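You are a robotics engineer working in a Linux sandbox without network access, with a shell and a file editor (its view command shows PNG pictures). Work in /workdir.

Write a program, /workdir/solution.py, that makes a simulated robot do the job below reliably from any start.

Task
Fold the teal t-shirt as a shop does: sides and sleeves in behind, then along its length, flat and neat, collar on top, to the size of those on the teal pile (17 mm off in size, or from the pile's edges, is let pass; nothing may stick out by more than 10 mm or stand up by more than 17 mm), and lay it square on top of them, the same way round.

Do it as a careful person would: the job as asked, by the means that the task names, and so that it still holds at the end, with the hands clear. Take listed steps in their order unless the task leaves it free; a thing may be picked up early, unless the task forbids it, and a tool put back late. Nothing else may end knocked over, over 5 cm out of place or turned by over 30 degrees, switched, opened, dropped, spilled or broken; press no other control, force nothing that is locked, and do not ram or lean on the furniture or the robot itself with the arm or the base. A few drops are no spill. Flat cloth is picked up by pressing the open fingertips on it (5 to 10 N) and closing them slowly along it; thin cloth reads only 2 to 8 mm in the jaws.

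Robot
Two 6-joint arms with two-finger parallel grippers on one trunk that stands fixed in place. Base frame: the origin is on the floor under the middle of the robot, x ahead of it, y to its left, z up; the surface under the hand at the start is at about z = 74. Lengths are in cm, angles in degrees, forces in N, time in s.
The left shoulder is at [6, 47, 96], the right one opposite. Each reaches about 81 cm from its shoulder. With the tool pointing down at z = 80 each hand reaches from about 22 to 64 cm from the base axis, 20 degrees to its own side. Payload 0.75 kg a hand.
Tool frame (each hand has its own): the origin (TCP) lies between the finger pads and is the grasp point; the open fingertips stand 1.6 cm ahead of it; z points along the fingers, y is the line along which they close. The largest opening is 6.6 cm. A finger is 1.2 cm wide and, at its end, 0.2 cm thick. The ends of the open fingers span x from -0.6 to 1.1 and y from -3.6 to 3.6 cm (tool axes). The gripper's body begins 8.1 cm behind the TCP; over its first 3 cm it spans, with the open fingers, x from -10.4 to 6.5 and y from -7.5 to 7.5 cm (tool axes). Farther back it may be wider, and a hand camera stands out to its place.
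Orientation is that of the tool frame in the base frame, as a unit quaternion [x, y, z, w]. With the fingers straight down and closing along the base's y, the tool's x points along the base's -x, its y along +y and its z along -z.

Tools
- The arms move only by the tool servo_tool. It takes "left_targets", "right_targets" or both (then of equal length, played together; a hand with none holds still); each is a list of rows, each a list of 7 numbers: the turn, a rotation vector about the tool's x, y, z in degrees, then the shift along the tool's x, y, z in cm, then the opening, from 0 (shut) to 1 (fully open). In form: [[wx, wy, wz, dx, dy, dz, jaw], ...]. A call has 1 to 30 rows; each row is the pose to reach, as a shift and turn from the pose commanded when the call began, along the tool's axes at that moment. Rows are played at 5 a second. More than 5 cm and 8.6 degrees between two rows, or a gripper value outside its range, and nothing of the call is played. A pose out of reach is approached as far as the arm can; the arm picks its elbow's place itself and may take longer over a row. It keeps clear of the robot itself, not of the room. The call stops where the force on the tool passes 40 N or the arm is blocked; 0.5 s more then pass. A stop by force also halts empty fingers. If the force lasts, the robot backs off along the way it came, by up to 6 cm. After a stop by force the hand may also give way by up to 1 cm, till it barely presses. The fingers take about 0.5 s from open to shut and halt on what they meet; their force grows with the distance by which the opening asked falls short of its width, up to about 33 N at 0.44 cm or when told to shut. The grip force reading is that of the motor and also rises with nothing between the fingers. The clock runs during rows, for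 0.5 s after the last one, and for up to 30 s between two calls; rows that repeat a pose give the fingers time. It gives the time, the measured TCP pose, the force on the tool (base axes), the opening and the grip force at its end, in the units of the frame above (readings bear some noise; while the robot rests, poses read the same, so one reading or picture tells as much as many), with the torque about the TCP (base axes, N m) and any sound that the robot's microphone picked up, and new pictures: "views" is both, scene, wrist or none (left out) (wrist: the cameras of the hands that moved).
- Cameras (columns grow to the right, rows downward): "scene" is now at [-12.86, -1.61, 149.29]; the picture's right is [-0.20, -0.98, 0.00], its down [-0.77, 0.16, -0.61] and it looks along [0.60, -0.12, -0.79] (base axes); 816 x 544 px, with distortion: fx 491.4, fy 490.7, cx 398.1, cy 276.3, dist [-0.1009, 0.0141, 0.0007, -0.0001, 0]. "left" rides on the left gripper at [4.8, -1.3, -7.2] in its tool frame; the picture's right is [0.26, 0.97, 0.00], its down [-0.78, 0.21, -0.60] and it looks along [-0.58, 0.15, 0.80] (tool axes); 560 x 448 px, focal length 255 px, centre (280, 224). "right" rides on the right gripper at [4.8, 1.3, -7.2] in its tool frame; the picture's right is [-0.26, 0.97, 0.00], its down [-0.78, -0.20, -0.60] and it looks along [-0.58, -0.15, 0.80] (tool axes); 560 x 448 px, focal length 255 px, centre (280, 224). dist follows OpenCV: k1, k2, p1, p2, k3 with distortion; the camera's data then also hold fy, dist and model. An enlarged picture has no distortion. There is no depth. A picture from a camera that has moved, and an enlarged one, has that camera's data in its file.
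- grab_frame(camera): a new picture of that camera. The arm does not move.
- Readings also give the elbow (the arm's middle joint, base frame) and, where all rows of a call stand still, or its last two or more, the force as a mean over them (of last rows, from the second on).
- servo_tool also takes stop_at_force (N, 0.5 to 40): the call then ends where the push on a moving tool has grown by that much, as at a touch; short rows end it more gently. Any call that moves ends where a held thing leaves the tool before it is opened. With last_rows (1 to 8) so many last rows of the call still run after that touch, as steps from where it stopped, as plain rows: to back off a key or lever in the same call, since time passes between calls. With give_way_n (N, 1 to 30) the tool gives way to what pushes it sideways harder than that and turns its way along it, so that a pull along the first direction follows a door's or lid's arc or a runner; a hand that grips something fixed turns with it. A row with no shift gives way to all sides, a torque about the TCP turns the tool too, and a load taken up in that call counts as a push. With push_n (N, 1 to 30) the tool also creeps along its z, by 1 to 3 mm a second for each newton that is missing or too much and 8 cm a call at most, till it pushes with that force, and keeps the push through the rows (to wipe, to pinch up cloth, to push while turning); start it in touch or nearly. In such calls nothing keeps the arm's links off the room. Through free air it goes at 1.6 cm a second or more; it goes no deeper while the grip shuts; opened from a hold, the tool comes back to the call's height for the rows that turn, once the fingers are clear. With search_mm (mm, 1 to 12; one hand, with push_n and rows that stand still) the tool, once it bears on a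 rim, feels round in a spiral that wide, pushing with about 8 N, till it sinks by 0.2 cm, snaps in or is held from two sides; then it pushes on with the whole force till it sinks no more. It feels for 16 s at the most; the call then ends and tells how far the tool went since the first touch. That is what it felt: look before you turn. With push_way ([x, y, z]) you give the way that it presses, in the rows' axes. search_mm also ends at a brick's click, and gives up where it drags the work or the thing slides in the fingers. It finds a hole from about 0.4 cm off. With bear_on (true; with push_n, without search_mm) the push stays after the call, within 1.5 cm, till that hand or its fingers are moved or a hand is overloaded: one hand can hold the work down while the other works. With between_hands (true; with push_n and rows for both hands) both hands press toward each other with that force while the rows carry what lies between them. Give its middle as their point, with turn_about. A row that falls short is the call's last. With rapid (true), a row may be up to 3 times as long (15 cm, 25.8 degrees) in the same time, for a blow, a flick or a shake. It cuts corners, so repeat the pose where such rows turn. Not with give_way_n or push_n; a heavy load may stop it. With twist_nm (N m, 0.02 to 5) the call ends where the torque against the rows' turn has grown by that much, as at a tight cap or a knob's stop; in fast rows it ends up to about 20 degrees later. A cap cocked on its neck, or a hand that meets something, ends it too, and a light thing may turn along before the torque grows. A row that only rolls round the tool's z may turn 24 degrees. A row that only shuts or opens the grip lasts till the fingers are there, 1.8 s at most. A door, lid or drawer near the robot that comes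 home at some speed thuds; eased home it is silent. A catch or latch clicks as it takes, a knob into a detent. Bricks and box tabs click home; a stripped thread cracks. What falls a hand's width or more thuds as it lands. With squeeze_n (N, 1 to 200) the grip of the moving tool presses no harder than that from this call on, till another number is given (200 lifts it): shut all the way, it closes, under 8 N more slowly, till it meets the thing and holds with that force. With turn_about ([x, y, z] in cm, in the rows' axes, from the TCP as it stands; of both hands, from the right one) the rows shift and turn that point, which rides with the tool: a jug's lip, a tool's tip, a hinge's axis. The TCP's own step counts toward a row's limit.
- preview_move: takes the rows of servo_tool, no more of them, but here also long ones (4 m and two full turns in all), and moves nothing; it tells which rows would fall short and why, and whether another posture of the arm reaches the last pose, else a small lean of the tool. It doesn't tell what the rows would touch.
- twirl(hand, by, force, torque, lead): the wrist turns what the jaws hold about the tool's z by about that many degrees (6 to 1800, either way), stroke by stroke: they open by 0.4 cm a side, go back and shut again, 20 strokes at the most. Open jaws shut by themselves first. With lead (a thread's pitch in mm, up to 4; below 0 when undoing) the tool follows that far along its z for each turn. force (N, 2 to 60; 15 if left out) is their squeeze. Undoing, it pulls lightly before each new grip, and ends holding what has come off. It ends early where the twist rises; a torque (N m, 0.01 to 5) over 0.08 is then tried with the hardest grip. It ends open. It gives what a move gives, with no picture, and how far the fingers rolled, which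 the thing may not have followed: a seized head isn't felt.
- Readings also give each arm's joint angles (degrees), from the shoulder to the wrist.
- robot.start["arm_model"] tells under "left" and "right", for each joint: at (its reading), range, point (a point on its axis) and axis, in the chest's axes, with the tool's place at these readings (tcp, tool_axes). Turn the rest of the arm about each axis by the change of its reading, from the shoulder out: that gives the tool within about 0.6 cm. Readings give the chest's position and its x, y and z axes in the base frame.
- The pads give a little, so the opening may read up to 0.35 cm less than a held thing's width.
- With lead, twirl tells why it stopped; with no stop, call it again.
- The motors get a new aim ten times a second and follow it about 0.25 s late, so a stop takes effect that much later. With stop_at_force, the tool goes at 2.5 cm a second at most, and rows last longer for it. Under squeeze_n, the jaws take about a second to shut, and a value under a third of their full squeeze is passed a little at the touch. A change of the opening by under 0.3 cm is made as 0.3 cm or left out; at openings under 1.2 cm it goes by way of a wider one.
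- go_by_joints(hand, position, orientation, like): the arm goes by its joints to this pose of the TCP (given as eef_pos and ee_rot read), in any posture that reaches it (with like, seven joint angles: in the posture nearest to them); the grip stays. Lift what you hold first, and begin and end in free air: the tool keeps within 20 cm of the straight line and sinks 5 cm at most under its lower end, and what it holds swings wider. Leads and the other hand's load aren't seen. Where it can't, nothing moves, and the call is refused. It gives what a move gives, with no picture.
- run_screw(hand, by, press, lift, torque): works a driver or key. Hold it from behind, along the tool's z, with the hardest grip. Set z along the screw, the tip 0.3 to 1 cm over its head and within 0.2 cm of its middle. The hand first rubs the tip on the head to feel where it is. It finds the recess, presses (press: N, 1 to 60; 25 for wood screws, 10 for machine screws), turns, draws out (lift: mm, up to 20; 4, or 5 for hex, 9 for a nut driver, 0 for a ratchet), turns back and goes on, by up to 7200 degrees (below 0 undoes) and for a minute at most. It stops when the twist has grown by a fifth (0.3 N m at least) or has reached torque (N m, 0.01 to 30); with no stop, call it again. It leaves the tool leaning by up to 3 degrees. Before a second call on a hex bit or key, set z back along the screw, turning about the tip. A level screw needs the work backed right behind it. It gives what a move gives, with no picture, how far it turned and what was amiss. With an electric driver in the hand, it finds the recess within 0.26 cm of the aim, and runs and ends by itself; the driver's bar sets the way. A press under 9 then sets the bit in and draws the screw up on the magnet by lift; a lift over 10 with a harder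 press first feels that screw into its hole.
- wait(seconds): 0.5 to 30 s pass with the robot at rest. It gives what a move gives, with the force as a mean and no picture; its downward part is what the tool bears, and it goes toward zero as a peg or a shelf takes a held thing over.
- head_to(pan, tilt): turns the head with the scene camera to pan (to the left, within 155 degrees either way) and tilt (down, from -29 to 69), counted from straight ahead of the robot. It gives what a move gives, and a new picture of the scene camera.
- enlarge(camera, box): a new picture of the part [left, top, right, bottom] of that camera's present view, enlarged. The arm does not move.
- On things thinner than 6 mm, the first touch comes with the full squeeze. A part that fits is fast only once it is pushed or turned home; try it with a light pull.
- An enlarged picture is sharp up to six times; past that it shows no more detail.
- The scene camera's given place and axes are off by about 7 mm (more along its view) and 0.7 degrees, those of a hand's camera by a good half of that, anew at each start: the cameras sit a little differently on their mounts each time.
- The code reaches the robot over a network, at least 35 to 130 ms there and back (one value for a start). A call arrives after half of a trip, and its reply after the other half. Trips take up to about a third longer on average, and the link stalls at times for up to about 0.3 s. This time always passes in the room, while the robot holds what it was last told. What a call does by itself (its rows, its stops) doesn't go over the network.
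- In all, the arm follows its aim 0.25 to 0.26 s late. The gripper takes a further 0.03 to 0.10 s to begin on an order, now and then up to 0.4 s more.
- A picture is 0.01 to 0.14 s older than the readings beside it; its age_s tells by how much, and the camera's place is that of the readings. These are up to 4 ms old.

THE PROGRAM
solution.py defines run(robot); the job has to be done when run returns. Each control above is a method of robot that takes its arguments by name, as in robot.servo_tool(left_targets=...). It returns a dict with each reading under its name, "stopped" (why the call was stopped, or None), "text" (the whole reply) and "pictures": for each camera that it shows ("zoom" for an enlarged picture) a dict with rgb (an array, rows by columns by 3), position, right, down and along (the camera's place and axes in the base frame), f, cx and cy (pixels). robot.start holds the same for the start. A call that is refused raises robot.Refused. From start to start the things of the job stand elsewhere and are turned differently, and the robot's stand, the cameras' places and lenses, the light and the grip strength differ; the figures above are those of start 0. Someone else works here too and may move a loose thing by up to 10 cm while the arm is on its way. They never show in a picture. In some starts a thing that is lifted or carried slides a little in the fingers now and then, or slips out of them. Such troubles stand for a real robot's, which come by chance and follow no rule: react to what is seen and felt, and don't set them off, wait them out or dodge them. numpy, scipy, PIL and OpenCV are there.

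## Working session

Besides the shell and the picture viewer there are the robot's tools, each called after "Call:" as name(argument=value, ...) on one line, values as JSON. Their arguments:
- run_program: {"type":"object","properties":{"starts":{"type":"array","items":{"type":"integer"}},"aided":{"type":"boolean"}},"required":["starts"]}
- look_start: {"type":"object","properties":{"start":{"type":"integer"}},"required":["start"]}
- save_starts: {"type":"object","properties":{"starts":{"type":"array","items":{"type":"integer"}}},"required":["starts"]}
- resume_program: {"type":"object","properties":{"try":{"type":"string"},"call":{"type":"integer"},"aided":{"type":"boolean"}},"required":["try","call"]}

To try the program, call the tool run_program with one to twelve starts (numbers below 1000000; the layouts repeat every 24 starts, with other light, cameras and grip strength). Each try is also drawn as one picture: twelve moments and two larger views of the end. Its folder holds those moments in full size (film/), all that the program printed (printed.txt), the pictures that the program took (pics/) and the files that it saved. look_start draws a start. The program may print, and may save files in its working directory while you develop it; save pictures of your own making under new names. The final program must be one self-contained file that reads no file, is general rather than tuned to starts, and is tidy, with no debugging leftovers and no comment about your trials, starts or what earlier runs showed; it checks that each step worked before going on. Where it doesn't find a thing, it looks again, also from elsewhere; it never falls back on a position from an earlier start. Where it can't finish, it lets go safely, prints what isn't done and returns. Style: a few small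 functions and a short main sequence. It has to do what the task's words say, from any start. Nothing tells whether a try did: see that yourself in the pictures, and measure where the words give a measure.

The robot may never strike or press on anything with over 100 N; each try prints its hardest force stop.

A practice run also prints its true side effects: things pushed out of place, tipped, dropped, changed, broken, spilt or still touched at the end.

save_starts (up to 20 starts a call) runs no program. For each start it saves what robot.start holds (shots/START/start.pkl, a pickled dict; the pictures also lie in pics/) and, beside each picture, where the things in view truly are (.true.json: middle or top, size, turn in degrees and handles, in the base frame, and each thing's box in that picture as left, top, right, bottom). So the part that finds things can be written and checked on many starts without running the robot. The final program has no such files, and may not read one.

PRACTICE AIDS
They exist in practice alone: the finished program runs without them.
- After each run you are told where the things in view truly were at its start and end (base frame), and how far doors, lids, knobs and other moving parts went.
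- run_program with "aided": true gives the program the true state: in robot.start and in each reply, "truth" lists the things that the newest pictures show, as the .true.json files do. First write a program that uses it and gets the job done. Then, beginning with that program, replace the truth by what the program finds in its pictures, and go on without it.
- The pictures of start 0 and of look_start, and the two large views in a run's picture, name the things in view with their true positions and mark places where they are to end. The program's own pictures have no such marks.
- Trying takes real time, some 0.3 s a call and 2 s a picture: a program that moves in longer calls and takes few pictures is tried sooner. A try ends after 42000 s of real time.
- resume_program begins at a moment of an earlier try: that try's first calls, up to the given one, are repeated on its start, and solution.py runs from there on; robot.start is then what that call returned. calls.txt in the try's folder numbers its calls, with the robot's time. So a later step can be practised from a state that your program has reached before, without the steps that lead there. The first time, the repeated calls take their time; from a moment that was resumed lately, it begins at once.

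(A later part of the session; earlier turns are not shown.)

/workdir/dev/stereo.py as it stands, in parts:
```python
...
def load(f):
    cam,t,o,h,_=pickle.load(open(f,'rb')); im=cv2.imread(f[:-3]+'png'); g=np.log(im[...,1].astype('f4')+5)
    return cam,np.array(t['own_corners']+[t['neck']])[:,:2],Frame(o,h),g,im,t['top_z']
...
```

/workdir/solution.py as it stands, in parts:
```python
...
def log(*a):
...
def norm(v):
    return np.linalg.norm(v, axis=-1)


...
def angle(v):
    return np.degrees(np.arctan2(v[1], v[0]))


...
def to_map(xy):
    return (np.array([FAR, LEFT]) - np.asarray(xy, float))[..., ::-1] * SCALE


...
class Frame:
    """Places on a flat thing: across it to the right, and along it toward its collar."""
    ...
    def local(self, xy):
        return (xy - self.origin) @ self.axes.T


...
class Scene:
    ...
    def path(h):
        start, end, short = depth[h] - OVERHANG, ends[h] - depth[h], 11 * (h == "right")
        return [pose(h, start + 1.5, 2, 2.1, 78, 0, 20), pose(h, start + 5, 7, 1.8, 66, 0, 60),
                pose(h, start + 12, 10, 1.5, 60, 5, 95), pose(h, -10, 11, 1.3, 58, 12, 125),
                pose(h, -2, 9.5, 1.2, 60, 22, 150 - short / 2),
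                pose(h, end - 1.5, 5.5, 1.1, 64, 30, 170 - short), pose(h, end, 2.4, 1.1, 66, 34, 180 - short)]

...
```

```bash
cd /workdir; grep -h "stretch" runs/036_start123/log.txt | head -24 | cut -d']' -f2 | tr '\n' ';'; echo; awk '/CYCLE 2 heap/{f=1} f' runs/036_start124/log.txt | sed -n '8,40p' | cut -c1-200; awk '/CYCLE 0/{f=1} f' runs/036_start121/log.txt | grep -v "pile?" | sed -n '28,75p' | cut -c1-220
```

```text
   stretch 51.4 0.93;   stretch 51.5 1.01;   stretch 38.3 0.86;   stretch 39 1.26;   stretch 44.4 0.03;   stretch 46.1 0.28;   stretch 47.8 0.77;   stretch 49.5 1.17;   stretch 51.2 1.76;   stretch 35.6 0.22;   stretch 37.3 0.56;   stretch 39.0 1.22;   stretch 39 1.25;   stretch 40.1 0.4;   stretch 41.8 0.56;   stretch 43.5 0.91;   stretch 45.2 1.38;   stretch 46.9 2.09;   stretch 34.7 0.13;   stretch 36.4 0.31;   stretch 38.1 0.84;   stretch 39.8 1.6;   stretch 34.9 0.04;   stretch 36.6 0.18;
  t=253.5 | l [39.9 26.5 -0.7] e[ 0.7 -0.6  1. ] lean0 F[-2  1 13] T[-0.01  0.02  0.  ] o0.38 g14
  t=254.5 | l [40.2 25.9  2.8] e[-0.7  0.2 -1.3] lean0 F[ 0  0 -2] T[-0.07 -0.07  0.02] o0.38 g12
  t=258.5 | l [46. 22. 10.] e[-0.1 -0.2  0.8] lean20 F[ 1 -1  1] T[0.07 0.1  0.03] o0.38 g13
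  t=260.6 | l [46. 22. 17.] e[-0.5  0.2 -1.4] lean20 F[ 0  0 -2] T[ 0.01 -0.05 -0.04] o2.98 g0
  t=262.8 | l [24. 64. 38.] e[-0.3 -0.4 -0.8] lean0 F[-2 -2 -3] T[ 0.07 -0.07  0.05] o6.56 g0
[5504|263]   pile? [ 42.25 -22.02] [-90.55 429.24   0.88]
[5504|263] look 14_spread area 352 top_z 83.8
  t=265.7 | l [59.1 28.6  8.3] e[-0.3 -0.5  0.5] lean0 F[0 0 2] T[ 0.01  0.1  -0.03] o4.58 g0
  t=266.9 | l [59.1 28.6  2.1] e[ 0.  -0.6  0.5] lean0 F[ 2 -2  2] T[-0.01  0.13  0.02] o4.58 g0
  t=267.9 | l [59.1 29.2 -0.8] e[ 0.1 -0.7  0.9] lean0 F[ 1 -1 10] T[-0.2   0.15 -0.07] o4.54 g0
  t=269.0 | l [59.1 29.2 -0.8] e[ 0.3 -1.   0.9] lean0 F[ 6 -3 12] T[-0.06  0.2   0.07] o0.00 g25
  t=270.0 | l [59.1 28.6  2.8] e[-0.9  0.1 -2.4] lean0 F[ 0  0 -4] T[-0.1  -0.08  0.02] o0.00 g26
[5522|270] MISS ['left']
  t=271.4 | l [59.1 28.6  8.8] e[-0.5 -0.1 -2.3] lean0 F[ 0 -1 -2] T[-0.04 -0.09 -0.02] o4.64 g0
  t=272.6 | l [58.2 28.2  8.3] e[-0.3 -0.  -0.7] lean0 F[ 5 -2  1] T[-0.03  0.07  0.  ] o4.64 g0
  t=273.8 | l [58.2 28.2  2.1] e[ 0.  -0.3  0.5] lean0 F[ 1 -1  2] T[-0.02  0.08 -0.01] o4.64 g0
  t=274.8 | l [58.2 28.5 -1. ] e[ 0.1 -0.7  1.1] lean0 F[-6  2  9] T[-0.17  0.2  -0.1 ] o4.61 g0
  t=275.8 | l [58.2 28.5 -1. ] e[ 0.2 -0.9  1. ] lean0 F[ 0 -2 10] T[-0.04  0.18  0.04] o0.00 g26
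  t=276.8 | l [58.2 28.2  2.8] e[-0.9 -0.1 -2.3] lean0 F[ 0 -2 -3] T[-0.08 -0.1  -0.01] o0.00 g26
[5540|277] MISS ['left']
  t=278.6 | l [58.2 28.2  8.8] e[-0.6 -0.1 -2.3] lean0 F[-1  1 -2] T[-0.04 -0.02  0.02] o4.67 g0
  t=279.9 | l [57.3 27.8  8.3] e[ 0.  -0.1  0.1] lean0 F[ 3 -2  2] T[0.02 0.09 0.01] o4.67 g0
  t=281.1 | l [57.3 27.8  2.1] e[ 0.1 -0.2  0.4] lean0 F[-1  1  2] T[ 0.08  0.13 -0.05] o4.67 g0
  t=282.1 | l [57.2 27.9 -1.1] e[ 0.3 -0.4  1.2] lean0 F[-3  2 13] T[-0.19  0.19 -0.12] o4.58 g0
  t=283.1 | l [57.2 27.9 -1.1] e[ 0.5 -0.9  1.2] lean0 F[ 1 -2  8] T[-0.12  0.04  0.07] o0.00 g26
  t=284.1 | l [57.3 27.8  2.8] e[-0.8 -0.1 -2. ] lean0 F[ 4 -2 -2] T[-0.08 -0.11 -0.02] o0.00 g26
[5583|284] MISS ['left']
  t=285.5 | l [57.3 27.8  8.8] e[-0.6 -0.1 -2.3] lean0 F[-1  1 -3] T[-0.05 -0.08  0.05] o4.64 g0
[5594|286] TROUBLE the fingers miss the cloth
  t=287.5 | l [57.3 27.8 15.8] e[-0.3 -0.1 -2.2] lean0 F[ 0  0 -2] T[-0.02 -0.08 -0.03] o2.94 g0
  t=289.7 | l [24. 64. 38.] e[ 0.   0.1 -1.1] lean0 F[-1  0 -3] T[ 0.07 -0.04  0.02] o6.59 g0
[5605|290] CYCLE 3 across
[5607|290]   pile? [ 42.25 -22.02] [-90.55 429.27   0.88]
  t=76.5 | r [ 39.7 -28.3   2.3] e[0.5 1.4 1.1] lean0 F[ 2  6 16] T[-0.51  0.22 -0.02] o6.53 g0
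  t=77.9 | r [ 45.4 -29.4   2.4] e[0.  0.5 1. ] lean0 F[-8 -2 13] T[-0.43  0.11 -0.12] o6.59 g0
  t=79.3 | r [ 47.  -23.6   2.5] e[ 0.5 -0.3  1. ] lean0 F[-3 -6 10] T[-0.27  0.    0.04] o6.59 g0
  t=80.9 | r [ 41.8 -21.9   2.4] e[1.1 0.4 1. ] lean0 F[ 8  3 13] T[-0.46  0.25  0.16] o6.58 g0
  t=82.0 | r [ 41.8 -21.9   9.4] e[-0.3 -0.2 -1.4] lean0 F[ 0 -1 -4] T[ 0.05 -0.09  0.06] o6.59 g0
  t=84.0 | r [ 24. -64.  38.] e[-0.1  0.1 -0.9] lean0 F[-3  2 -4] T[-0.08 -0.13 -0.04] o6.59 g0
[1089|84] pile [ 41.73 -21.53] -90.0 off [ 0.27 -0.47] 1.0
[1091|84] look 05_spread area 293 top_z 80.5
  t=87.8 | l [46.7 25.5  8.3] e[ 0.2 -0.2  0.8] lean0 F[ 2 -1  1] T[ 0.07  0.1  -0.02] o4.61 g0
  t=89.0 | l [46.7 25.5  2.1] e[ 0.4 -0.2  0.7] lean0 F[1 0 2] T[ 0.14  0.11 -0.01] o4.61 g0
  t=89.9 | l [46.3 25.7 -0.8] e[ 0.5 -0.4  0.9] lean0 F[0 0 6] T[0.1  0.18 0.  ] o4.61 g0
  t=91.5 | l [46.3 25.7 -0.8] e[ 0.4 -0.4  0.9] lean0 F[ 0  1 10] T[0.08 0.12 0.02] o0.34 g20
  t=92.5 | l [46.7 25.5  2.8] e[-0.8  0.3 -1.5] lean0 F[-1  0 -3] T[-0.06 -0.16  0.01] o0.34 g21
  t=96.2 | l [33. -3. 54.] e[-0.2  0.4  0. ] lean57 F[-4  7 -6] T[ 0.11  0.07 -0.03] o0.34 g20
  t=99.4 | l [33. -3. 54.] e[-0.2  0.3  0.5] lean57 F[-2  4 -4] T[-0.12 -0.04  0.  ] o0.34 g20
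  t=103.6 | l [52.  50.   2.5] e[-0.3 -0.6  0.1] lean0 F[-6 -1  1] T[-0.07 -0.15 -0.03] o0.34 g20
[1585|104] look 06_take_by_tails area 432 top_z 81.0
[1586|104] TROUBLE the cloth is out of reach
  t=106.0 | l [52.  50.   9.5] e[-0.8 -0.4 -1.9] lean0 F[-1 -1 -4] T[-0.07 -0.15 -0.02] o2.94 g0
  t=107.7 | l [24. 64. 38.] e[ 0.2  0.2 -1.4] lean0 F[ 0  0 -3] T[ 0.12 -0.08  0.07] o6.59 g0
[1670|108] CYCLE 1 across
[1672|108] look 07_spread area 456 top_z 80.9
  t=110.2 | l [55.4 51.9  8.3] e[-0.2 -0.2  0.1] lean0 F[-3  0  1] T[ 0.03  0.16 -0.05] o4.61 g0
  t=111.4 | l [55.4 51.9  2.1] e[ 0.2 -0.2  0.4] lean0 F[2 2 2] T[ 0.03  0.17 -0.08] o4.61 g0
  t=112.4 | l [55.2 52.2 -0.5] e[ 0.4 -0.5  0.7] lean0 F[0 0 9] T[ 0.05  0.38 -0.01] o4.61 g1
  t=113.5 | l [55.2 52.2 -0.5] e[ 0.4 -0.5  0.6] lean0 F[0 0 8] T[-0.07  0.17  0.01] o0.08 g33
  t=114.5 | l [55.4 51.9  2.8] e[-1.  -0.4 -2.2] lean0 F[ 0  0 -3] T[-0.03 -0.15 -0.01] o0.08 g34
  t=119.4 | l [33. -3. 54.] e[-0.1  0.3  0.2] lean57 F[-4  8 -9] T[-0.11 -0.09  0.04] o0.06 g33
[1939|119] TROUBLE the cloth slipped out, or an arm was stopped
  t=121.4 | l [33. -3. 61.] e[ 0.3 -0.8 -1.6] lean72 F[ 2 -6  5] T[ 0.13  0.07 -0.04] o2.96 g0
  t=124.3 | l [24. 64. 38.] e[-0.1 -0.3 -0.5] lean0 F[-3 -1 -4] T[ 0.03 -0.15 -0.01] o6.56 g0
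[2005|124] CYCLE 2 across
[2007|124] look 08_spread area 350 top_z 83.1
  t=127.9 | l [39.6 -7.9  8.6] e[0.1 0.3 0.4] lean18 F[-5 10  0] T[ 0.1   0.1  -0.01] o4.56 g0
  t=129.1 | l [39.6 -7.9  2.4] e[ 0.4 -0.2  0.8] lean18 F[ 2 -2  1] T[0.13 0.08 0.03] o4.56 g0
  t=130.0 | l [39.3 -7.7 -1. ] e[ 0.5 -0.2  1.3] lean18 F[-2  2  9] T[0.35 0.07 0.11] o4.58 g0
  t=131.8 | l [39.3 -7.7 -1. ] e[1.2 0.3 1.3] lean18 F[ 4  3 11] T[ 0.37  0.02 -0.03] o0.11 g20
  t=132.8 | l [39.6 -7.9  3.1] e[-0.2  0.9 -2.6] lean18 F[ 0  0 -2] T[-0.16 -0.07 -0.04] o0.10 g20
  t=135.9 | l [33. -3. 54.] e[ 0.4 -0.6 -1.7] lean57 F[ 0  1 -5] T[-0.09 -0.07  0.09] o0.10 g20
  t=139.3 | l [33. -3. 54.] e[-0.2  0.3  0.3] lean57 F[-3  7 -7] T[-0.13 -0.05  0.02] o0.11 g20
  t=143.5 | l [52.  50.   2.5] e[-0.3 -0.8  0.1] lean0 F[-7  0  1] T[-0.04 -0.12  0.02] o0.06 g18
[2392|144] TROUBLE the cloth slipped out, or an arm was stopped
  t=145.4 | l [52.  50.   9.5] e[-0.7 -0.5 -1.9] lean0 F[-1 -1 -3] T[-0.01 -0.14  0.  ] o2.96 g0
  t=147.2 | l [24. 64. 38.] e[ 0.4  0.3 -1.2] lean0 F[ 0 -1 -4] T[ 0.1  -0.06  0.01] o6.56 g0
[2433|147] CYCLE 2 across
[2435|147] look 09_spread area 452 top_z 80.3
  t=149.5 | l [50.1 47.2  8.3] e[ 0.1 -0.2  0.5] lean0 F[1 1 2] T[ 0.04  0.14 -0.05] o4.56 g0
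  t=150.7 | l [50.1 47.2  2.1] e[ 0.4 -0.2  0.4] lean0 F[2 1 3] T[-0.01  0.12 -0.01] o4.56 g0
```

```bash
cd /workdir; cat > dev/first.py <<'EOF'
import sys,glob,pickle,cv2,numpy as np,os,re
os.chdir('/workdir/tmp'); sys.path.insert(0,'/workdir')
from solution import *
fl=lambda s:np.array(re.findall(r'-?\d+\.?\d*',s),float)
base=None; rows=[]
for d in sorted(sum((glob.glob(f'/workdir/runs/{r}_*') for r in sys.argv[1:]),[])):
    L=open(d+'/log.txt').read().split('\n'); i=[k for k,l in enumerate(L) if 'look 03_' in l]
    if not i: continue
    f=glob.glob(d+'/03_*.pkl')[0]; o,t,*_=pickle.load(open(f,'rb')); C=np.array(t['own_corners'])[:,:2]; F=Frame(C[1],angle(C[3]-C[2]))
    l=[l for l in L[i[0]:] if '| l [' in l]; p=fl(l[0].split('| l')[1])[:2]; held=[fl(k.split(' o')[-1])[0] for k in l[:8]]; op=min(held[3:6])
    dg=[k for k in L if '] diag' in k or 'TROUBLE' in k][0]; v=fl(dg.split(']',1)[1]); share=v[3] if 'diag' in dg else 0
    o4,t4,*_=pickle.load(open(glob.glob(d+'/04_*.pkl')[0],'rb')); ln=norm(o4-[31,10]).max(); tail=o4[norm(o4-[31,10]).argmax()]; dist=norm(np.array(t4['own_corners'])[:,:2]-tail)
    ok=share>.86 and v[2]>30
    rows.append((F.local(p),d[-3:],ok,op,ln,dist,F.heading))
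    if base is None: base=cv2.imread(f[:-3]+'png'),F,o
im,F,o=base; c=np.int32(to_map(F.origin)); im=cv2.resize(im[c[1]-170:c[1]+170,c[0]-170:c[0]+170],None,fx=3,fy=3)
for p,n,ok,op,ln,dist,h in sorted(rows,key=lambda r:r[6]):
    q=np.int32((to_map(F(p))-c+170)*3); cv2.circle(im,q,5,(0,255,0) if ok else (0,0,255),-1)
    print(n,'head %.0f'%h,p.round(1),'OK ' if ok else 'bad','grip %.2f len %.0f'%(op,ln),'tail:','YOMB'[dist.argmin()],round(dist.min()))
cv2.imwrite('a.jpg',im)
EOF
python3 dev/first.py 027 031 034 035 036
```

```text
t73 head 90 [-5.1  8.1] OK  grip 0.27 len 45 tail: M 3
t74 head 90 [-5.1  5.6] OK  grip 0.24 len 40 tail: M 1
t97 head 90 [-6.3  7.6] OK  grip 0.23 len 45 tail: M 1
t98 head 90 [-5.6  5.9] bad grip 0.30 len 39 tail: M 1
121 head 90 [-0.9  9.6] bad grip 0.45 len 25 tail: M 5
122 head 90 [-5.7  5.9] bad grip 0.26 len 40 tail: M 1
t96 head 92 [-0.8  9.7] bad grip 0.35 len 28 tail: M 10
120 head 92 [-0.8  9.7] bad grip 0.23 len 29 tail: M 10
104 head 94 [-5.3  6.4] OK  grip 0.50 len 37 tail: M 1
128 head 94 [-5.6  7. ] OK  grip 0.12 len 39 tail: M 1
102 head 98 [-5.8  6.1] OK  grip 0.19 len 44 tail: M 3
126 head 98 [-5.9  6.2] OK  grip 0.20 len 38 tail: M 0
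109 head 101 [-5.5  6. ] OK  grip 0.45 len 36 tail: M 2
t85 head 101 [-5.4  6.1] OK  grip 0.50 len 33 tail: M 1
107 head 104 [-0.8  9.6] OK  grip 0.62 len 37 tail: M 2
131 head 104 [-1.   9.5] OK  grip 0.60 len 36 tail: M 2
t70 head 104 [-0.3  9.5] OK  grip 0.49 len 35 tail: M 4
t94 head 104 [-0.9  9.5] OK  grip 0.57 len 35 tail: M 1
118 head 104 [-0.7  9.6] bad grip 0.38 len 31 tail: M 10
t71 head 105 [-0.7  9.5] bad grip 0.39 len 34 tail: M 4
t95 head 105 [-0.9  9.7] bad grip 0.46 len 26 tail: M 10
119 head 105 [-0.8  9.9] bad grip 0.36 len 28 tail: M 10
t65 head 105 [-5.1  6.6] OK  grip 0.40 len 37 tail: M 1
t89 head 105 [-5.3  6.5] OK  grip 0.39 len 38 tail: M 1
113 head 105 [-5.4  6.9] bad grip 0.15 len 36 tail: M 1
t64 head 111 [-0.1  9.9] OK  grip 0.32 len 37 tail: M 2
t88 head 111 [-0.8  9.7] OK  grip 0.66 len 32 tail: M 2
112 head 111 [-0.8  9.7] OK  grip 0.36 len 34 tail: M 2
t84 head 111 [-1.1  9.4] OK  grip 0.63 len 34 tail: M 2
108 head 111 [-0.8  9.8] bad grip 0.46 len 35 tail: O 5
t69 head 116 [-1.1  9.8] OK  grip 0.23 len 48 tail: M 3
t93 head 116 [-1.1  9.6] OK  grip 0.43 len 35 tail: M 2
117 head 116 [-1.   9.6] OK  grip 0.64 len 36 tail: M 2
t68 head 117 [-1.3  9.9] OK  grip 0.56 len 35 tail: M 2
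t92 head 117 [-1.   9.6] bad grip 0.24 len 35 tail: M 3
116 head 117 [-1.   9.6] OK  grip 0.63 len 35 tail: M 2
100 head 119 [-0.9  9.9] OK  grip 0.47 len 34 tail: M 1
105 head 119 [-1.1  9.4] OK  grip 0.29 len 38 tail: M 1
124 head 119 [-0.6 10.2] OK  grip 0.42 len 34 tail: M 2
129 head 119 [-1.2  9.4] OK  grip 0.45 len 38 tail: M 2
103 head 120 [-1.  10.1] OK  grip 0.37 len 40 tail: M 3
127 head 120 [-1.1  9.7] OK  grip 0.27 len 37 tail: M 2
101 head 121 [-1.4  9.7] bad grip 0.56 len 35 tail: M 2
125 head 121 [-1.4  9.8] OK  grip 0.44 len 39 tail: M 2
t67 head 124 [-1.2 10.1] bad grip 0.58 len 35 tail: M 2
t91 head 124 [-1.5  9.9] OK  grip 0.49 len 34 tail: M 2
115 head 124 [-1.4 10. ] OK  grip 0.37 len 35 tail: M 1
106 head 125 [-1.2  9.9] OK  grip 0.47 len 36 tail: M 2
130 head 125 [-1.2  9.9] OK  grip 0.56 len 35 tail: M 1
t66 head 127 [-1.5  9.7] OK  grip 0.40 len 35 tail: M 1
t90 head 127 [-1.2  9.5] OK  grip 0.35 len 34 tail: M 2
114 head 127 [-1.2  9.6] OK  grip 0.38 len 34 tail: M 2
t62 head 131 [-1. 10.] OK  grip 0.36 len 35 tail: M 2
t86 head 131 [-1.1  9.8] OK  grip 0.38 len 35 tail: M 2
110 head 131 [-1.3  9.8] OK  grip 0.30 len 34 tail: M 1
t99 head 135 [-1.3  9.7] bad grip 0.34 len 34 tail: O 1
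123 head 135 [-1.1  9.6] OK  grip 0.37 len 36 tail: M 2
t63 head 137 [0.3 8.6] bad grip 0.91 len 29 tail: M 11
t87 head 137 [-1.2  9.5] OK  grip 0.39 len 35 tail: M 1
111 head 137 [-1.4  9.5] OK  grip 0.42 len 35 tail: M 2
```

View /workdir/tmp/a.jpg

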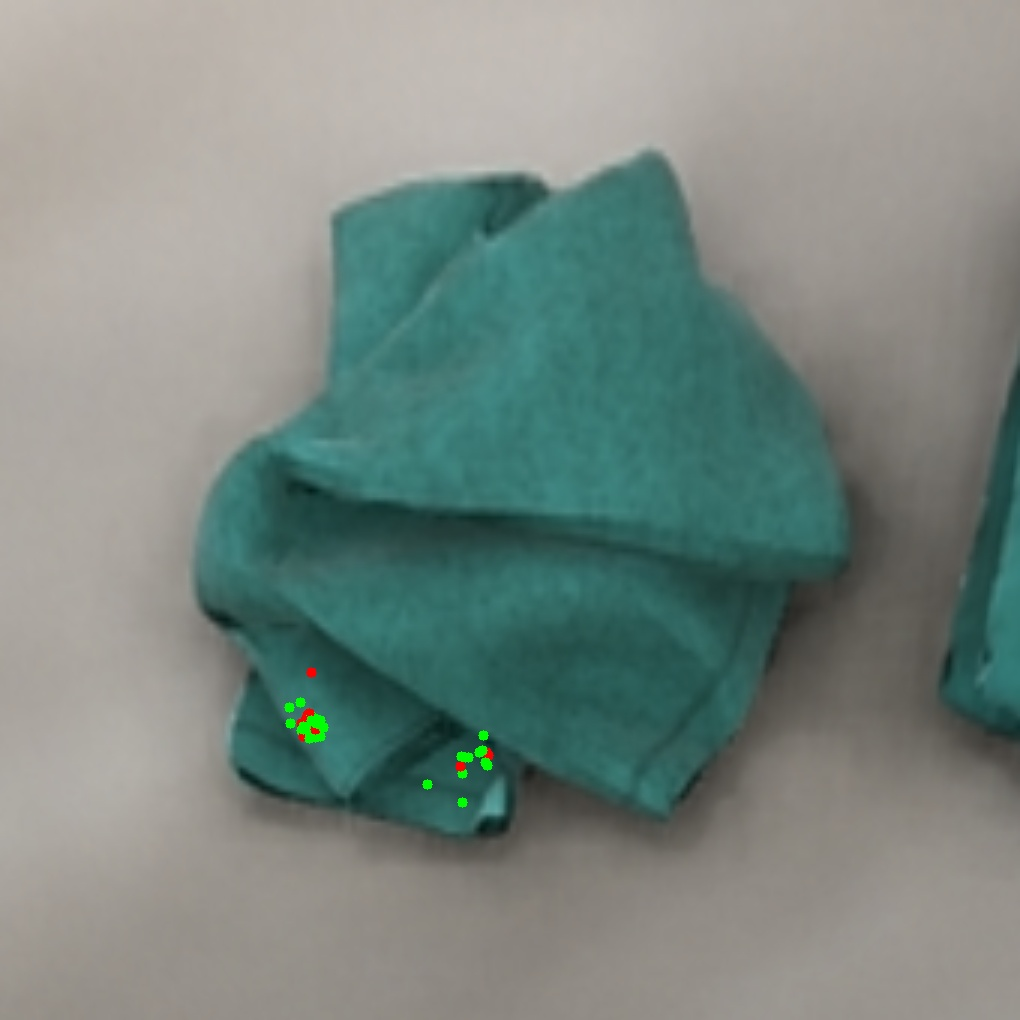

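```bash
cd /workdir; wc -l dev/main.py; sed -n 1,420p dev/main.py
```

```text
1164 dev/main.py
"""Folds the teal t-shirt as a shop does and lays it square on the teal pile."""
import cv2
import numpy as np
from scipy.ndimage import map_coordinates, maximum_filter1d, uniform_filter1d
from scipy.optimize import least_squares
from scipy.spatial.transform import Rotation

TABLE = 74.0
SHOULDER = {"left": np.array([6.0, 47.0, 96.0]), "right": np.array([6.0, -47.0, 96.0])}
PARK = {"left": (24, 64, 112), "right": (24, -64, 112)}
HAND, TIP, JAW, REACH, FAST = 20.0, 1.6, 6.6, 58.5, 9.0
SCALE, FAR, NEAR, LEFT, RIGHT = 10, 92, 18, 66, -70
UP = np.array([0.0, 0.0, 1.0])
SIDE = {"left": 1, "right": -1}


class Trouble(Exception):
    """A step did not work out."""


def need(fine, otherwise):
    if not fine:
        raise Trouble(otherwise)


# ---------------------------------------------------------------- geometry

def norm(v):
    return np.linalg.norm(v, axis=-1)


def unit(v):
    return np.asarray(v, float) / (norm(v) + 1e-9)


def way(degrees):
    return np.array([np.cos(np.radians(degrees)), np.sin(np.radians(degrees))])


def angle(v):
    return np.degrees(np.arctan2(v[1], v[0]))


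def wrap(degrees, period=360):
    return (degrees + period / 2) % period - period / 2


def at(xy, height):
    return np.array([xy[0], xy[1], TABLE + height])


def turn(axis, degrees):
    return Rotation.from_rotvec(np.asarray(axis, float) * degrees, degrees=True).as_matrix()


def tool(yaw, lean=0.0):
    """Fingers down, closing across the direction yaw and leaning toward it."""
    return turn(UP, yaw) @ turn([0, -1, 0], lean) @ np.diag([-1.0, 1.0, -1.0])


def bearing(hand, p):
    return angle(np.asarray(p)[:2] - SHOULDER[hand][:2])


def within_reach(hand, tip, R):
    """The pose nearest to the one asked for that the arm reaches, by leaning the tool outward."""
    out = tip - SHOULDER[hand]
    far = min(norm(out), REACH + HAND + TIP - 0.3)
    out = unit(out)
    need = np.arccos(np.clip((far ** 2 + (HAND + TIP) ** 2 - REACH ** 2) / (2 * far * (HAND + TIP)), -1, 1))
    excess = np.arccos(np.clip(out @ R[:, 2], -1, 1)) - need
    if excess > 0:
        R = turn(unit(np.cross(R[:, 2], out)), np.degrees(excess)) @ R
    return SHOULDER[hand] + far * out, R


def leg(hand, start, goal):
    """The poses from one waypoint to the next, as a function of the fraction covered."""
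    p, (q, Q) = start[0], within_reach(hand, np.asarray(goal[0], float), goal[1])
    R, Q = turn(UP, -bearing(hand, p)) @ start[1], turn(UP, -bearing(hand, q)) @ Q
    spin = Rotation.from_matrix(R.T @ Q).as_rotvec(degrees=True)

    def pose(t):
        place = p + (q - p) * t
        return *within_reach(hand, place, turn(UP, bearing(hand, place)) @ R @ turn(spin, t)), goal[2]
    return pose


def give(hand, place, force):
    """How far the soft joints yield to a force on the fingertips."""
    out = np.append(place[:2] - SHOULDER[hand][:2], 0)
    axes = np.array([unit(out), np.cross(UP, unit(out)), UP])
    return axes @ force * [1 / 12, out @ out / 18000, out @ out / 40000] @ axes


def tilted(R, toward, degrees):
    """The orientation with the wrist leaning toward a direction, so that the fingers trail."""
    return turn(np.append(way(toward + 90), 0), degrees) @ R


def upright(hand, xy, yaw, toward, lean):
    """A hand's orientation at xy, turned to the yaw and leaning toward a direction as far as it may."""
    ahead = bearing(hand, xy)
    lean = np.clip(min(norm(xy - SHOULDER[hand][:2]) / 2.2, 2.8 * (xy[0] - 25)), 0, lean)
    return tilted(tool(ahead + np.clip(yaw - ahead, -145, 145)), toward, lean)


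def pinch_pose(hand, xy, out, tilt=0.0, facing=None, least=0):
    """A reachable orientation that closes nearly along the direction out, and the direction that it gets.

    The fingertips are level but for the tilt, which lowers the one on that side."""
    options = []
    for yaw in bearing(hand, xy) + np.arange(-88, 89, 2):
        closing = out + wrap(yaw + 90 - out, 180)
        for lean in range(least, 46, 2):
            R = tilted(tool(yaw, lean), closing, tilt)
            if norm(at(xy, 0) - (HAND + TIP) * R[:, 2] - SHOULDER[hand]) < REACH - 0.4:
                backward = facing is not None and abs(wrap(closing + facing - yaw)) > 90
                options.append((abs(closing - out) + lean + 4 * max(0, lean - 28), R @ turn(UP, 180 * backward), closing))
                break
    need(options, "the cloth is out of reach")
    return min(options, key=lambda o: o[0])[1:]


# -------------------------------------------------------------------- arms

class Arms:
    """Moves the fingertips along waypoints (place, orientation, opening) in the base frame."""

    def __init__(self, robot):
        self.robot, self.reply = robot, robot.start
        self.offset = {h: np.zeros(3) for h in SHOULDER}
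        self.aim = {h: (*self.pose(h), float(self.opening(h) > 1.5)) for h in SHOULDER}
        self.astray, self.closing = set(), {}

    def pose(self, hand):
        R = Rotation.from_quat(self.reply[hand + "_ee_rot"]).as_matrix()
        return self.reply[hand + "_eef_pos"] + TIP * R[:, 2] + self.offset[hand], R

    def place(self, hand):
        return self.aim[hand][0][:2]

    def yaw(self, hand):
        ahead = bearing(hand, self.place(hand))
        return ahead + wrap(angle(self.aim[hand][1][:2, 1]) - 90 - ahead)

    def apart(self):
        return norm(self.pose("left")[0] - self.pose("right")[0])

    def opening(self, hand):
        return self.reply[hand + "_opening"]

    def holds(self, hand):
        return self.aim[hand][2] == 0 and self.opening(hand) > 0.06

    def sample(self, paths, step):
        """Rows along the waypoints, each as long as the step and the servo allow."""
        rows, ts, most = [self.aim], np.linspace(0, 1, 41), max(7.6, 1.7 * step)
        for goals in zip(*paths.values()):
            legs = {h: leg(h, rows[-1][h], goal) for h, goal in zip(paths, goals)}
            cost = np.max([[max(norm(q - TIP * Q[:, 2] - p + TIP * R[:, 2]) / step,
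                                np.degrees(Rotation.from_matrix(R.T @ Q).magnitude()) / most)
                            for (p, R, _), (q, Q, _) in zip(poses, poses[1:])]
                           for poses in ([pose(t) for t in ts] for pose in legs.values())], 0)
            spent = np.append(0, np.cumsum(cost + 1e-9))
            for t in np.interp(np.linspace(0, spent[-1], int(np.ceil(spent[-1])) + 1)[1:], spent, ts):
                rows.append({h: pose(t) for h, pose in legs.items()})
        return rows[1:]

    def move(self, paths, step=4.4, **options):
        """Plays the paths together; tells whether they ran to their end."""
        rows = self.sample(paths, step)
        for i in range(0, len(rows), 30):
            targets = {}
            for h in paths:
                p, R, _ = self.aim[h]
                targets[h + "_targets"] = [
                    [*Rotation.from_matrix(R.T @ Q).as_rotvec(degrees=True).tolist(),
                     *(R.T @ (q - TIP * Q[:, 2] - p + TIP * R[:, 2])).tolist(), float(jaw)]
                    for q, Q, jaw in (row[h] for row in rows[i:i + 30])]
            self.reply = self.robot.servo_tool(**targets, rapid=step > 4.5, **options)
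            self.aim.update(rows[i:i + 30][-1])
            log("move", self, paths)
            if self.reply["stopped"] or "short by" in self.reply["text"]:
                missed = any(norm(self.pose(h)[0] - self.aim[h][0]) > 4 for h in paths)
                self.aim.update({h: (*self.pose(h), self.aim[h][2]) for h in paths})
                self.astray.update(paths)
                if self.reply["stopped"] or missed:
                    return False
        return True

    def shifted(self, hand, by, jaw=None):
        p, R, now = self.aim[hand]
        return p + by, R, now if jaw is None else jaw

    def settle(self, *hands):
        """Makes up for the distance by which the hands trail their aims."""
        self.move({h: [self.shifted(h, np.clip(self.aim[h][0] - self.pose(h)[0], -1.5, 1.5))] for h in hands})

    def park(self, *hands):
        """Takes the open hands out of the picture, by the joints where the aim is no longer known."""
        home = {h: (np.array(PARK[h], float), tool(bearing(h, PARK[h])), 1) for h in hands}
        rise = {h: (at(self.place(h), max(self.aim[h][0][2] - TABLE, 18)), self.aim[h][1], 1) for h in hands}
        self.move({h: [rise[h], home[h]] for h in hands}, step=FAST)
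        for h in self.astray & set(hands):
            p, R, _ = home[h]
            try:
                self.reply = self.robot.go_by_joints(hand=h, position=(p - TIP * R[:, 2] - self.offset[h]).tolist(),
                                                     orientation=Rotation.from_matrix(R).as_quat().tolist())
            except self.robot.Refused:
                log("REFUSED park")
                continue
            self.aim[h] = home[h]
            self.astray.discard(h)

    def press(self, poses, force):
        """Sets the fingertips down at each hand's waypoint and presses them on with about that force."""
        self.move({h: [(at(self.place(h), max(self.aim[h][0][2] - TABLE, 14)), self.aim[h][1], jaw),
                       (p + 13 * UP, R, jaw), (p + 8 * UP, R, jaw)] for h, (p, R, jaw) in poses.items()}, step=FAST)
        self.move({h: [(p + height * UP, R, jaw) for height in (4.5, 2.6, 1.8)] for h, (p, R, jaw) in poses.items()})
        soft = {h: give(h, p, UP)[2] for h, (p, _, _) in poses.items()}
        lag = {h: np.clip(self.pose(h)[0] - self.aim[h][0], [-2, -2, -2], [2, 2, 0.9]) for h in poses}
        self.move({h: [(p - lag[h] - force * soft[h] * UP, R, jaw)] for h, (p, R, jaw) in poses.items()}, step=1.8)
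        for _ in range(3):
            lack = {h: force - self.reply[h + "_ft_force"][2] for h in poses}
            light = {h: [self.shifted(h, -(0.2 + min(lack[h], 6) * soft[h]) * UP)] for h in poses if lack[h] > 2.5}
            if light:
                self.move(light)

    def pinch(self, spots, force, opening=4.6, floor=0.0):
        """Pinches the cloth up between fingers that close on each hand's (place, direction)."""
        poses = {}
        for h, (xy, closing) in spots.items():
            R, self.closing[h] = pinch_pose(h, xy, closing)
            poses[h] = at(xy, floor + 0.25 + 1.1 * norm(R[:2, 2])), R, opening / JAW
        self.press(poses, force)
        self.move({h: [self.shifted(h, 0, 0)] for h in spots})
        self.raise_grip({h: pose[0] for h, pose in poses.items()})

    def gather(self, spots, force, opening=4.8, tilt=0.0, floor=0.0, facing=None, leans=None):
        """Takes all layers of an edge: a finger pins each hand's place, the other sweeps in from its direction."""
        poses, sweep = {}, {}
        for h, (xy, out) in spots.items():
            R, self.closing[h] = pinch_pose(h, xy + way(out) * opening / 2, out, tilt, facing, leans[h] if leans else 0)
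            sweep[h] = opening / 2 * np.sign(R[:2, 1] @ way(out))
            poses[h] = at(xy, floor + 0.3 + 1.1 * abs(R[2, 0])) + sweep[h] * R[:, 1], R, opening / JAW
        self.press(poses, force)
        self.move({h: [self.shifted(h, -t * sweep[h] * self.aim[h][1][:, 1] - give(h, self.aim[h][0], 4 * np.append(
            way(self.closing[h]), 0)), opening / JAW * jaw) for t, jaw in ((0.2, 0.9), (0.5, 0.6), (0.8, 0.28), (0.9, 0))]
            for h in spots})
        self.raise_grip({h: at(xy, floor + 0.5) for h, (xy, _) in spots.items()})

    def raise_grip(self, places):
        self.move({h: [(p + height * UP, self.aim[h][1], 0) for height in (1.0, 2.5)] for h, p in places.items()})

    def carry(self, paths, step=4.4):
        """Plays the paths with cloth in the hands, and makes sure that it is still there."""
        need(self.move(paths, step) and all(map(self.holds, paths)), "the cloth slipped out, or an arm was stopped")

    def release(self, *hands, toward=None, stroke=3.0):
        """Lets go and leaves; a held edge is stroked over in the direction given for its hand."""
        on = {h: np.append(way(toward[h]), 0) if h in (toward or {}) else np.zeros(3) for h in hands}
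        self.move({h: [self.shifted(h, by, 0.45) for by in (0, 0.1 * on[h], stroke / 2 * on[h], stroke * on[h] + UP,
                                                          stroke * on[h] + 7 * UP)] for h in hands})
        self.park(*hands)


# ------------------------------------------------------------------ camera

def project(picture, points):
    seen = (np.asarray(points, float) - picture["position"]) @ np.array(
        [picture["right"], picture["down"], picture["along"]]).T
    x, y = seen[..., 0] / seen[..., 2], seen[..., 1] / seen[..., 2]
    k1, k2 = picture.get("dist", (0, 0))[:2]
    r = x * x + y * y
    gain = picture["f"] * (1 + k1 * r + k2 * r * r)
    return np.stack([gain * x + picture["cx"], gain * y + picture["cy"]], -1)


def corrected(picture, error):
    axes = np.array([picture["right"], picture["down"], picture["along"]])
    right, down, along = Rotation.from_rotvec(error[:3], degrees=True).as_matrix() @ axes
    return dict(picture, position=picture["position"] + error[3:6] @ axes, right=right, down=down, along=along)


def teal(rgb):
    r, g, b = cv2.GaussianBlur(rgb, (3, 3), 0).astype(np.float32).transpose(2, 0, 1)
    return ((g + b) * 0.39 - r > 4) & (b > 0.7 * g) & (b < 1.25 * g)


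def to_table(pixels):
    return np.array([FAR, LEFT]) - np.asarray(pixels, float)[..., ::-1] / SCALE


def to_map(xy):
    return (np.array([FAR, LEFT]) - np.asarray(xy, float))[..., ::-1] * SCALE


FINGER = np.array([(0, 3.35, 0), (0, 3.45, 0)] + [(x, y, -5) for x in (-2.7, 0.9) for y in (3.35, 5.7)])


def find_fingers(picture, middle, R):
    """How clearly the two dark wedges of the open fingers show, and the pixel half way between their tips."""
    light = np.log(np.maximum(picture["rgb"].max(2), 150 * teal(picture["rgb"])) + 10, dtype=np.float32)
    shape, near = np.zeros((2, *light.shape), np.uint8)
    for side in (-1, 1):
        corners = np.int32(project(picture, middle + (FINGER * [1, side, 1]) @ R.T).round())
        cv2.fillConvexPoly(shape, cv2.convexHull(corners), 1)
        cv2.circle(near, corners[0], int(picture["f"] / 60), 1, -1)
    near &= cv2.dilate(shape, np.ones((19, 19)))
    x, y, w, h = cv2.boundingRect(near)
    kernel = np.float32((near > shape) / np.sum(near > shape) - (near & shape) / np.sum(near & shape))
    _, contrast, _, place = cv2.minMaxLoc(cv2.matchTemplate(light, kernel[y:y + h, x:x + w], cv2.TM_CCORR))
    return contrast, *(project(picture, middle) + place - [x, y])


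class Eye:
    """The head camera, matched to the arms by looking at their fingertips."""

    def __init__(self, robot):
        self.robot, self.error, self.pan = robot, np.zeros(12), None
        self.turn_to(0)

    def turn_to(self, pan):
        if pan != self.pan:
            self.pan, self.scene = pan, self.robot.head_to(pan=pan, tilt=50)["pictures"]["scene"]

    def picture(self, points):
        """An enlarged picture that takes in these points."""
        pixels = project(corrected(self.scene, self.error), points)
        box = np.clip([pixels.min(0), pixels.max(0)], 0, self.scene["rgb"].shape[1::-1]).ravel()
        reply = self.robot.enlarge(camera="scene", box=box.tolist())
        self.reply = reply  # dev
        return corrected(reply["pictures"]["zoom"], self.error)

    def views(self):
        """The table from straight above, SCALE pixels to the centimetre: seen straight ahead, then from other sides."""
        xy = to_table(np.stack(np.meshgrid(np.arange((LEFT - RIGHT) * SCALE), np.arange((FAR - NEAR) * SCALE)), -1))
        for pan in (0, -20, 20):
            self.turn_to(pan)
            picture = self.picture([at((x, y), 0) for x in (22, 88) for y in (-62, 62)])
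            pixels = project(picture, np.dstack([xy, np.full(xy.shape[:2], TABLE + 0.3)])).astype(np.float32)
            yield cv2.remap(picture["rgb"], pixels[..., 0], pixels[..., 1], cv2.INTER_LINEAR)

    def raised(self, outline, height):
        """Where an outline in such a view truly lies if it is that high above the table."""
        camera = corrected(self.scene, self.error)["position"]
        return outline + (camera[:2] - outline) * (height - 0.3) / (camera[2] - TABLE)

    def sight(self, arms, hand, xy):
        """Holds the fingertips over a place; gives where they are read to be, their picture and their pixel in it."""
        R = tool(angle(np.subtract(xy, self.scene["position"][:2])))
        arms.move({hand: [(at(xy, height), R, 1) for height in (15, 10, 10)]})
        p, R = arms.pose(hand)
        middle = p + 0.9 * R[:, 0]
        picture = self.picture([p + [a, b, c] for a in (-4, 4) for b in (-9, 9) for c in (0, 3)])
        _, *pixel = max(find_fingers(picture, middle, R @ turn([a, 0, c], 4)) for a in (-1, 0, 1) for c in (-1, 0, 1))
        return hand, middle, picture, pixel

    def calibrate(self, arms):
        """Finds by how much the camera and each hand are off their readings."""
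        sights = []
        for hand, places in (("left", [(33, 42), (60, 44), (52, 19), (33, 20), (35, 7)]),
                             ("right", [(31, 0), (45, -9), (56, -24), (38, -38)])):
            sights += [self.sight(arms, hand, xy) for xy in places]
            arms.park(hand)

        def gaps(e):
            return np.array([(project(corrected(picture, e), middle + (e[6:9] if hand == "left" else e[9:])) - pixel)
                             * 90 / picture["f"] for hand, middle, picture, pixel in sights])

        for loss in ("soft_l1", "cauchy"):
            self.error = least_squares(lambda e: np.append(gaps(e) / 0.15, e / np.repeat([0.9, 0.9, 0.4, 0.4], 3)),
                                       self.error, loss=loss, f_scale=1.5).x
        dump("cal", sights, self.error, gaps(self.error))
        log("cal", self.error, norm(gaps(self.error)))
        need(np.sum(norm(gaps(self.error)) < 0.6) > 5, "the fingertips cannot be made out")
        for hand, offset in (("left", self.error[6:9]), ("right", self.error[9:])):
            arms.offset[hand] = offset * [1, 1, 0]
            arms.aim[hand] = arms.shifted(hand, arms.offset[hand])


def outlines(mask, least=60):
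    mask = cv2.morphologyEx(mask.astype(np.uint8), cv2.MORPH_OPEN, np.ones((5, 5)))
    found = cv2.findContours(mask, cv2.RETR_EXTERNAL, cv2.CHAIN_APPROX_NONE)[0]
    return [to_table(c[:, 0]) for c in sorted(found, key=cv2.contourArea, reverse=True)
            if cv2.contourArea(c) > least * SCALE ** 2]


def area(outline):
    return cv2.contourArea(np.float32(outline))


def filled(outline, grow=0.0):
    mask = np.zeros(((FAR - NEAR) * SCALE, (LEFT - RIGHT) * SCALE), np.uint8)
    pixels = [np.int32(np.round(to_map(outline)))]
    cv2.fillPoly(mask, pixels, 1)
    if grow:
        cv2.polylines(mask, pixels, True, 1, int(2 * grow * SCALE))
    return mask > 0


def squareness(outline):
    return area(outline) / np.prod(cv2.minAreaRect(np.float32(outline))[1])


def pieces(mask):
    """The outlines of the teal things, even where two of them touch."""
    parts = outlines(mask, 150)
    if len(parts) == 1:
        mask = filled(parts[0])
        depth = cv2.distanceTransform(mask.astype(np.uint8), cv2.DIST_L2, 5)
        for core in np.arange(1, 9, 0.25):
            cores = outlines(depth > core * SCALE, 2)
            if len(cores) > 1:
                a, b = (cv2.distanceTransform(np.uint8(~filled(c)), cv2.DIST_L2, 5) for c in cores[:2])
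                parts = outlines(mask & (a < b))[:1] + outlines(mask & (a > b))[:1]
                break
    return parts
```

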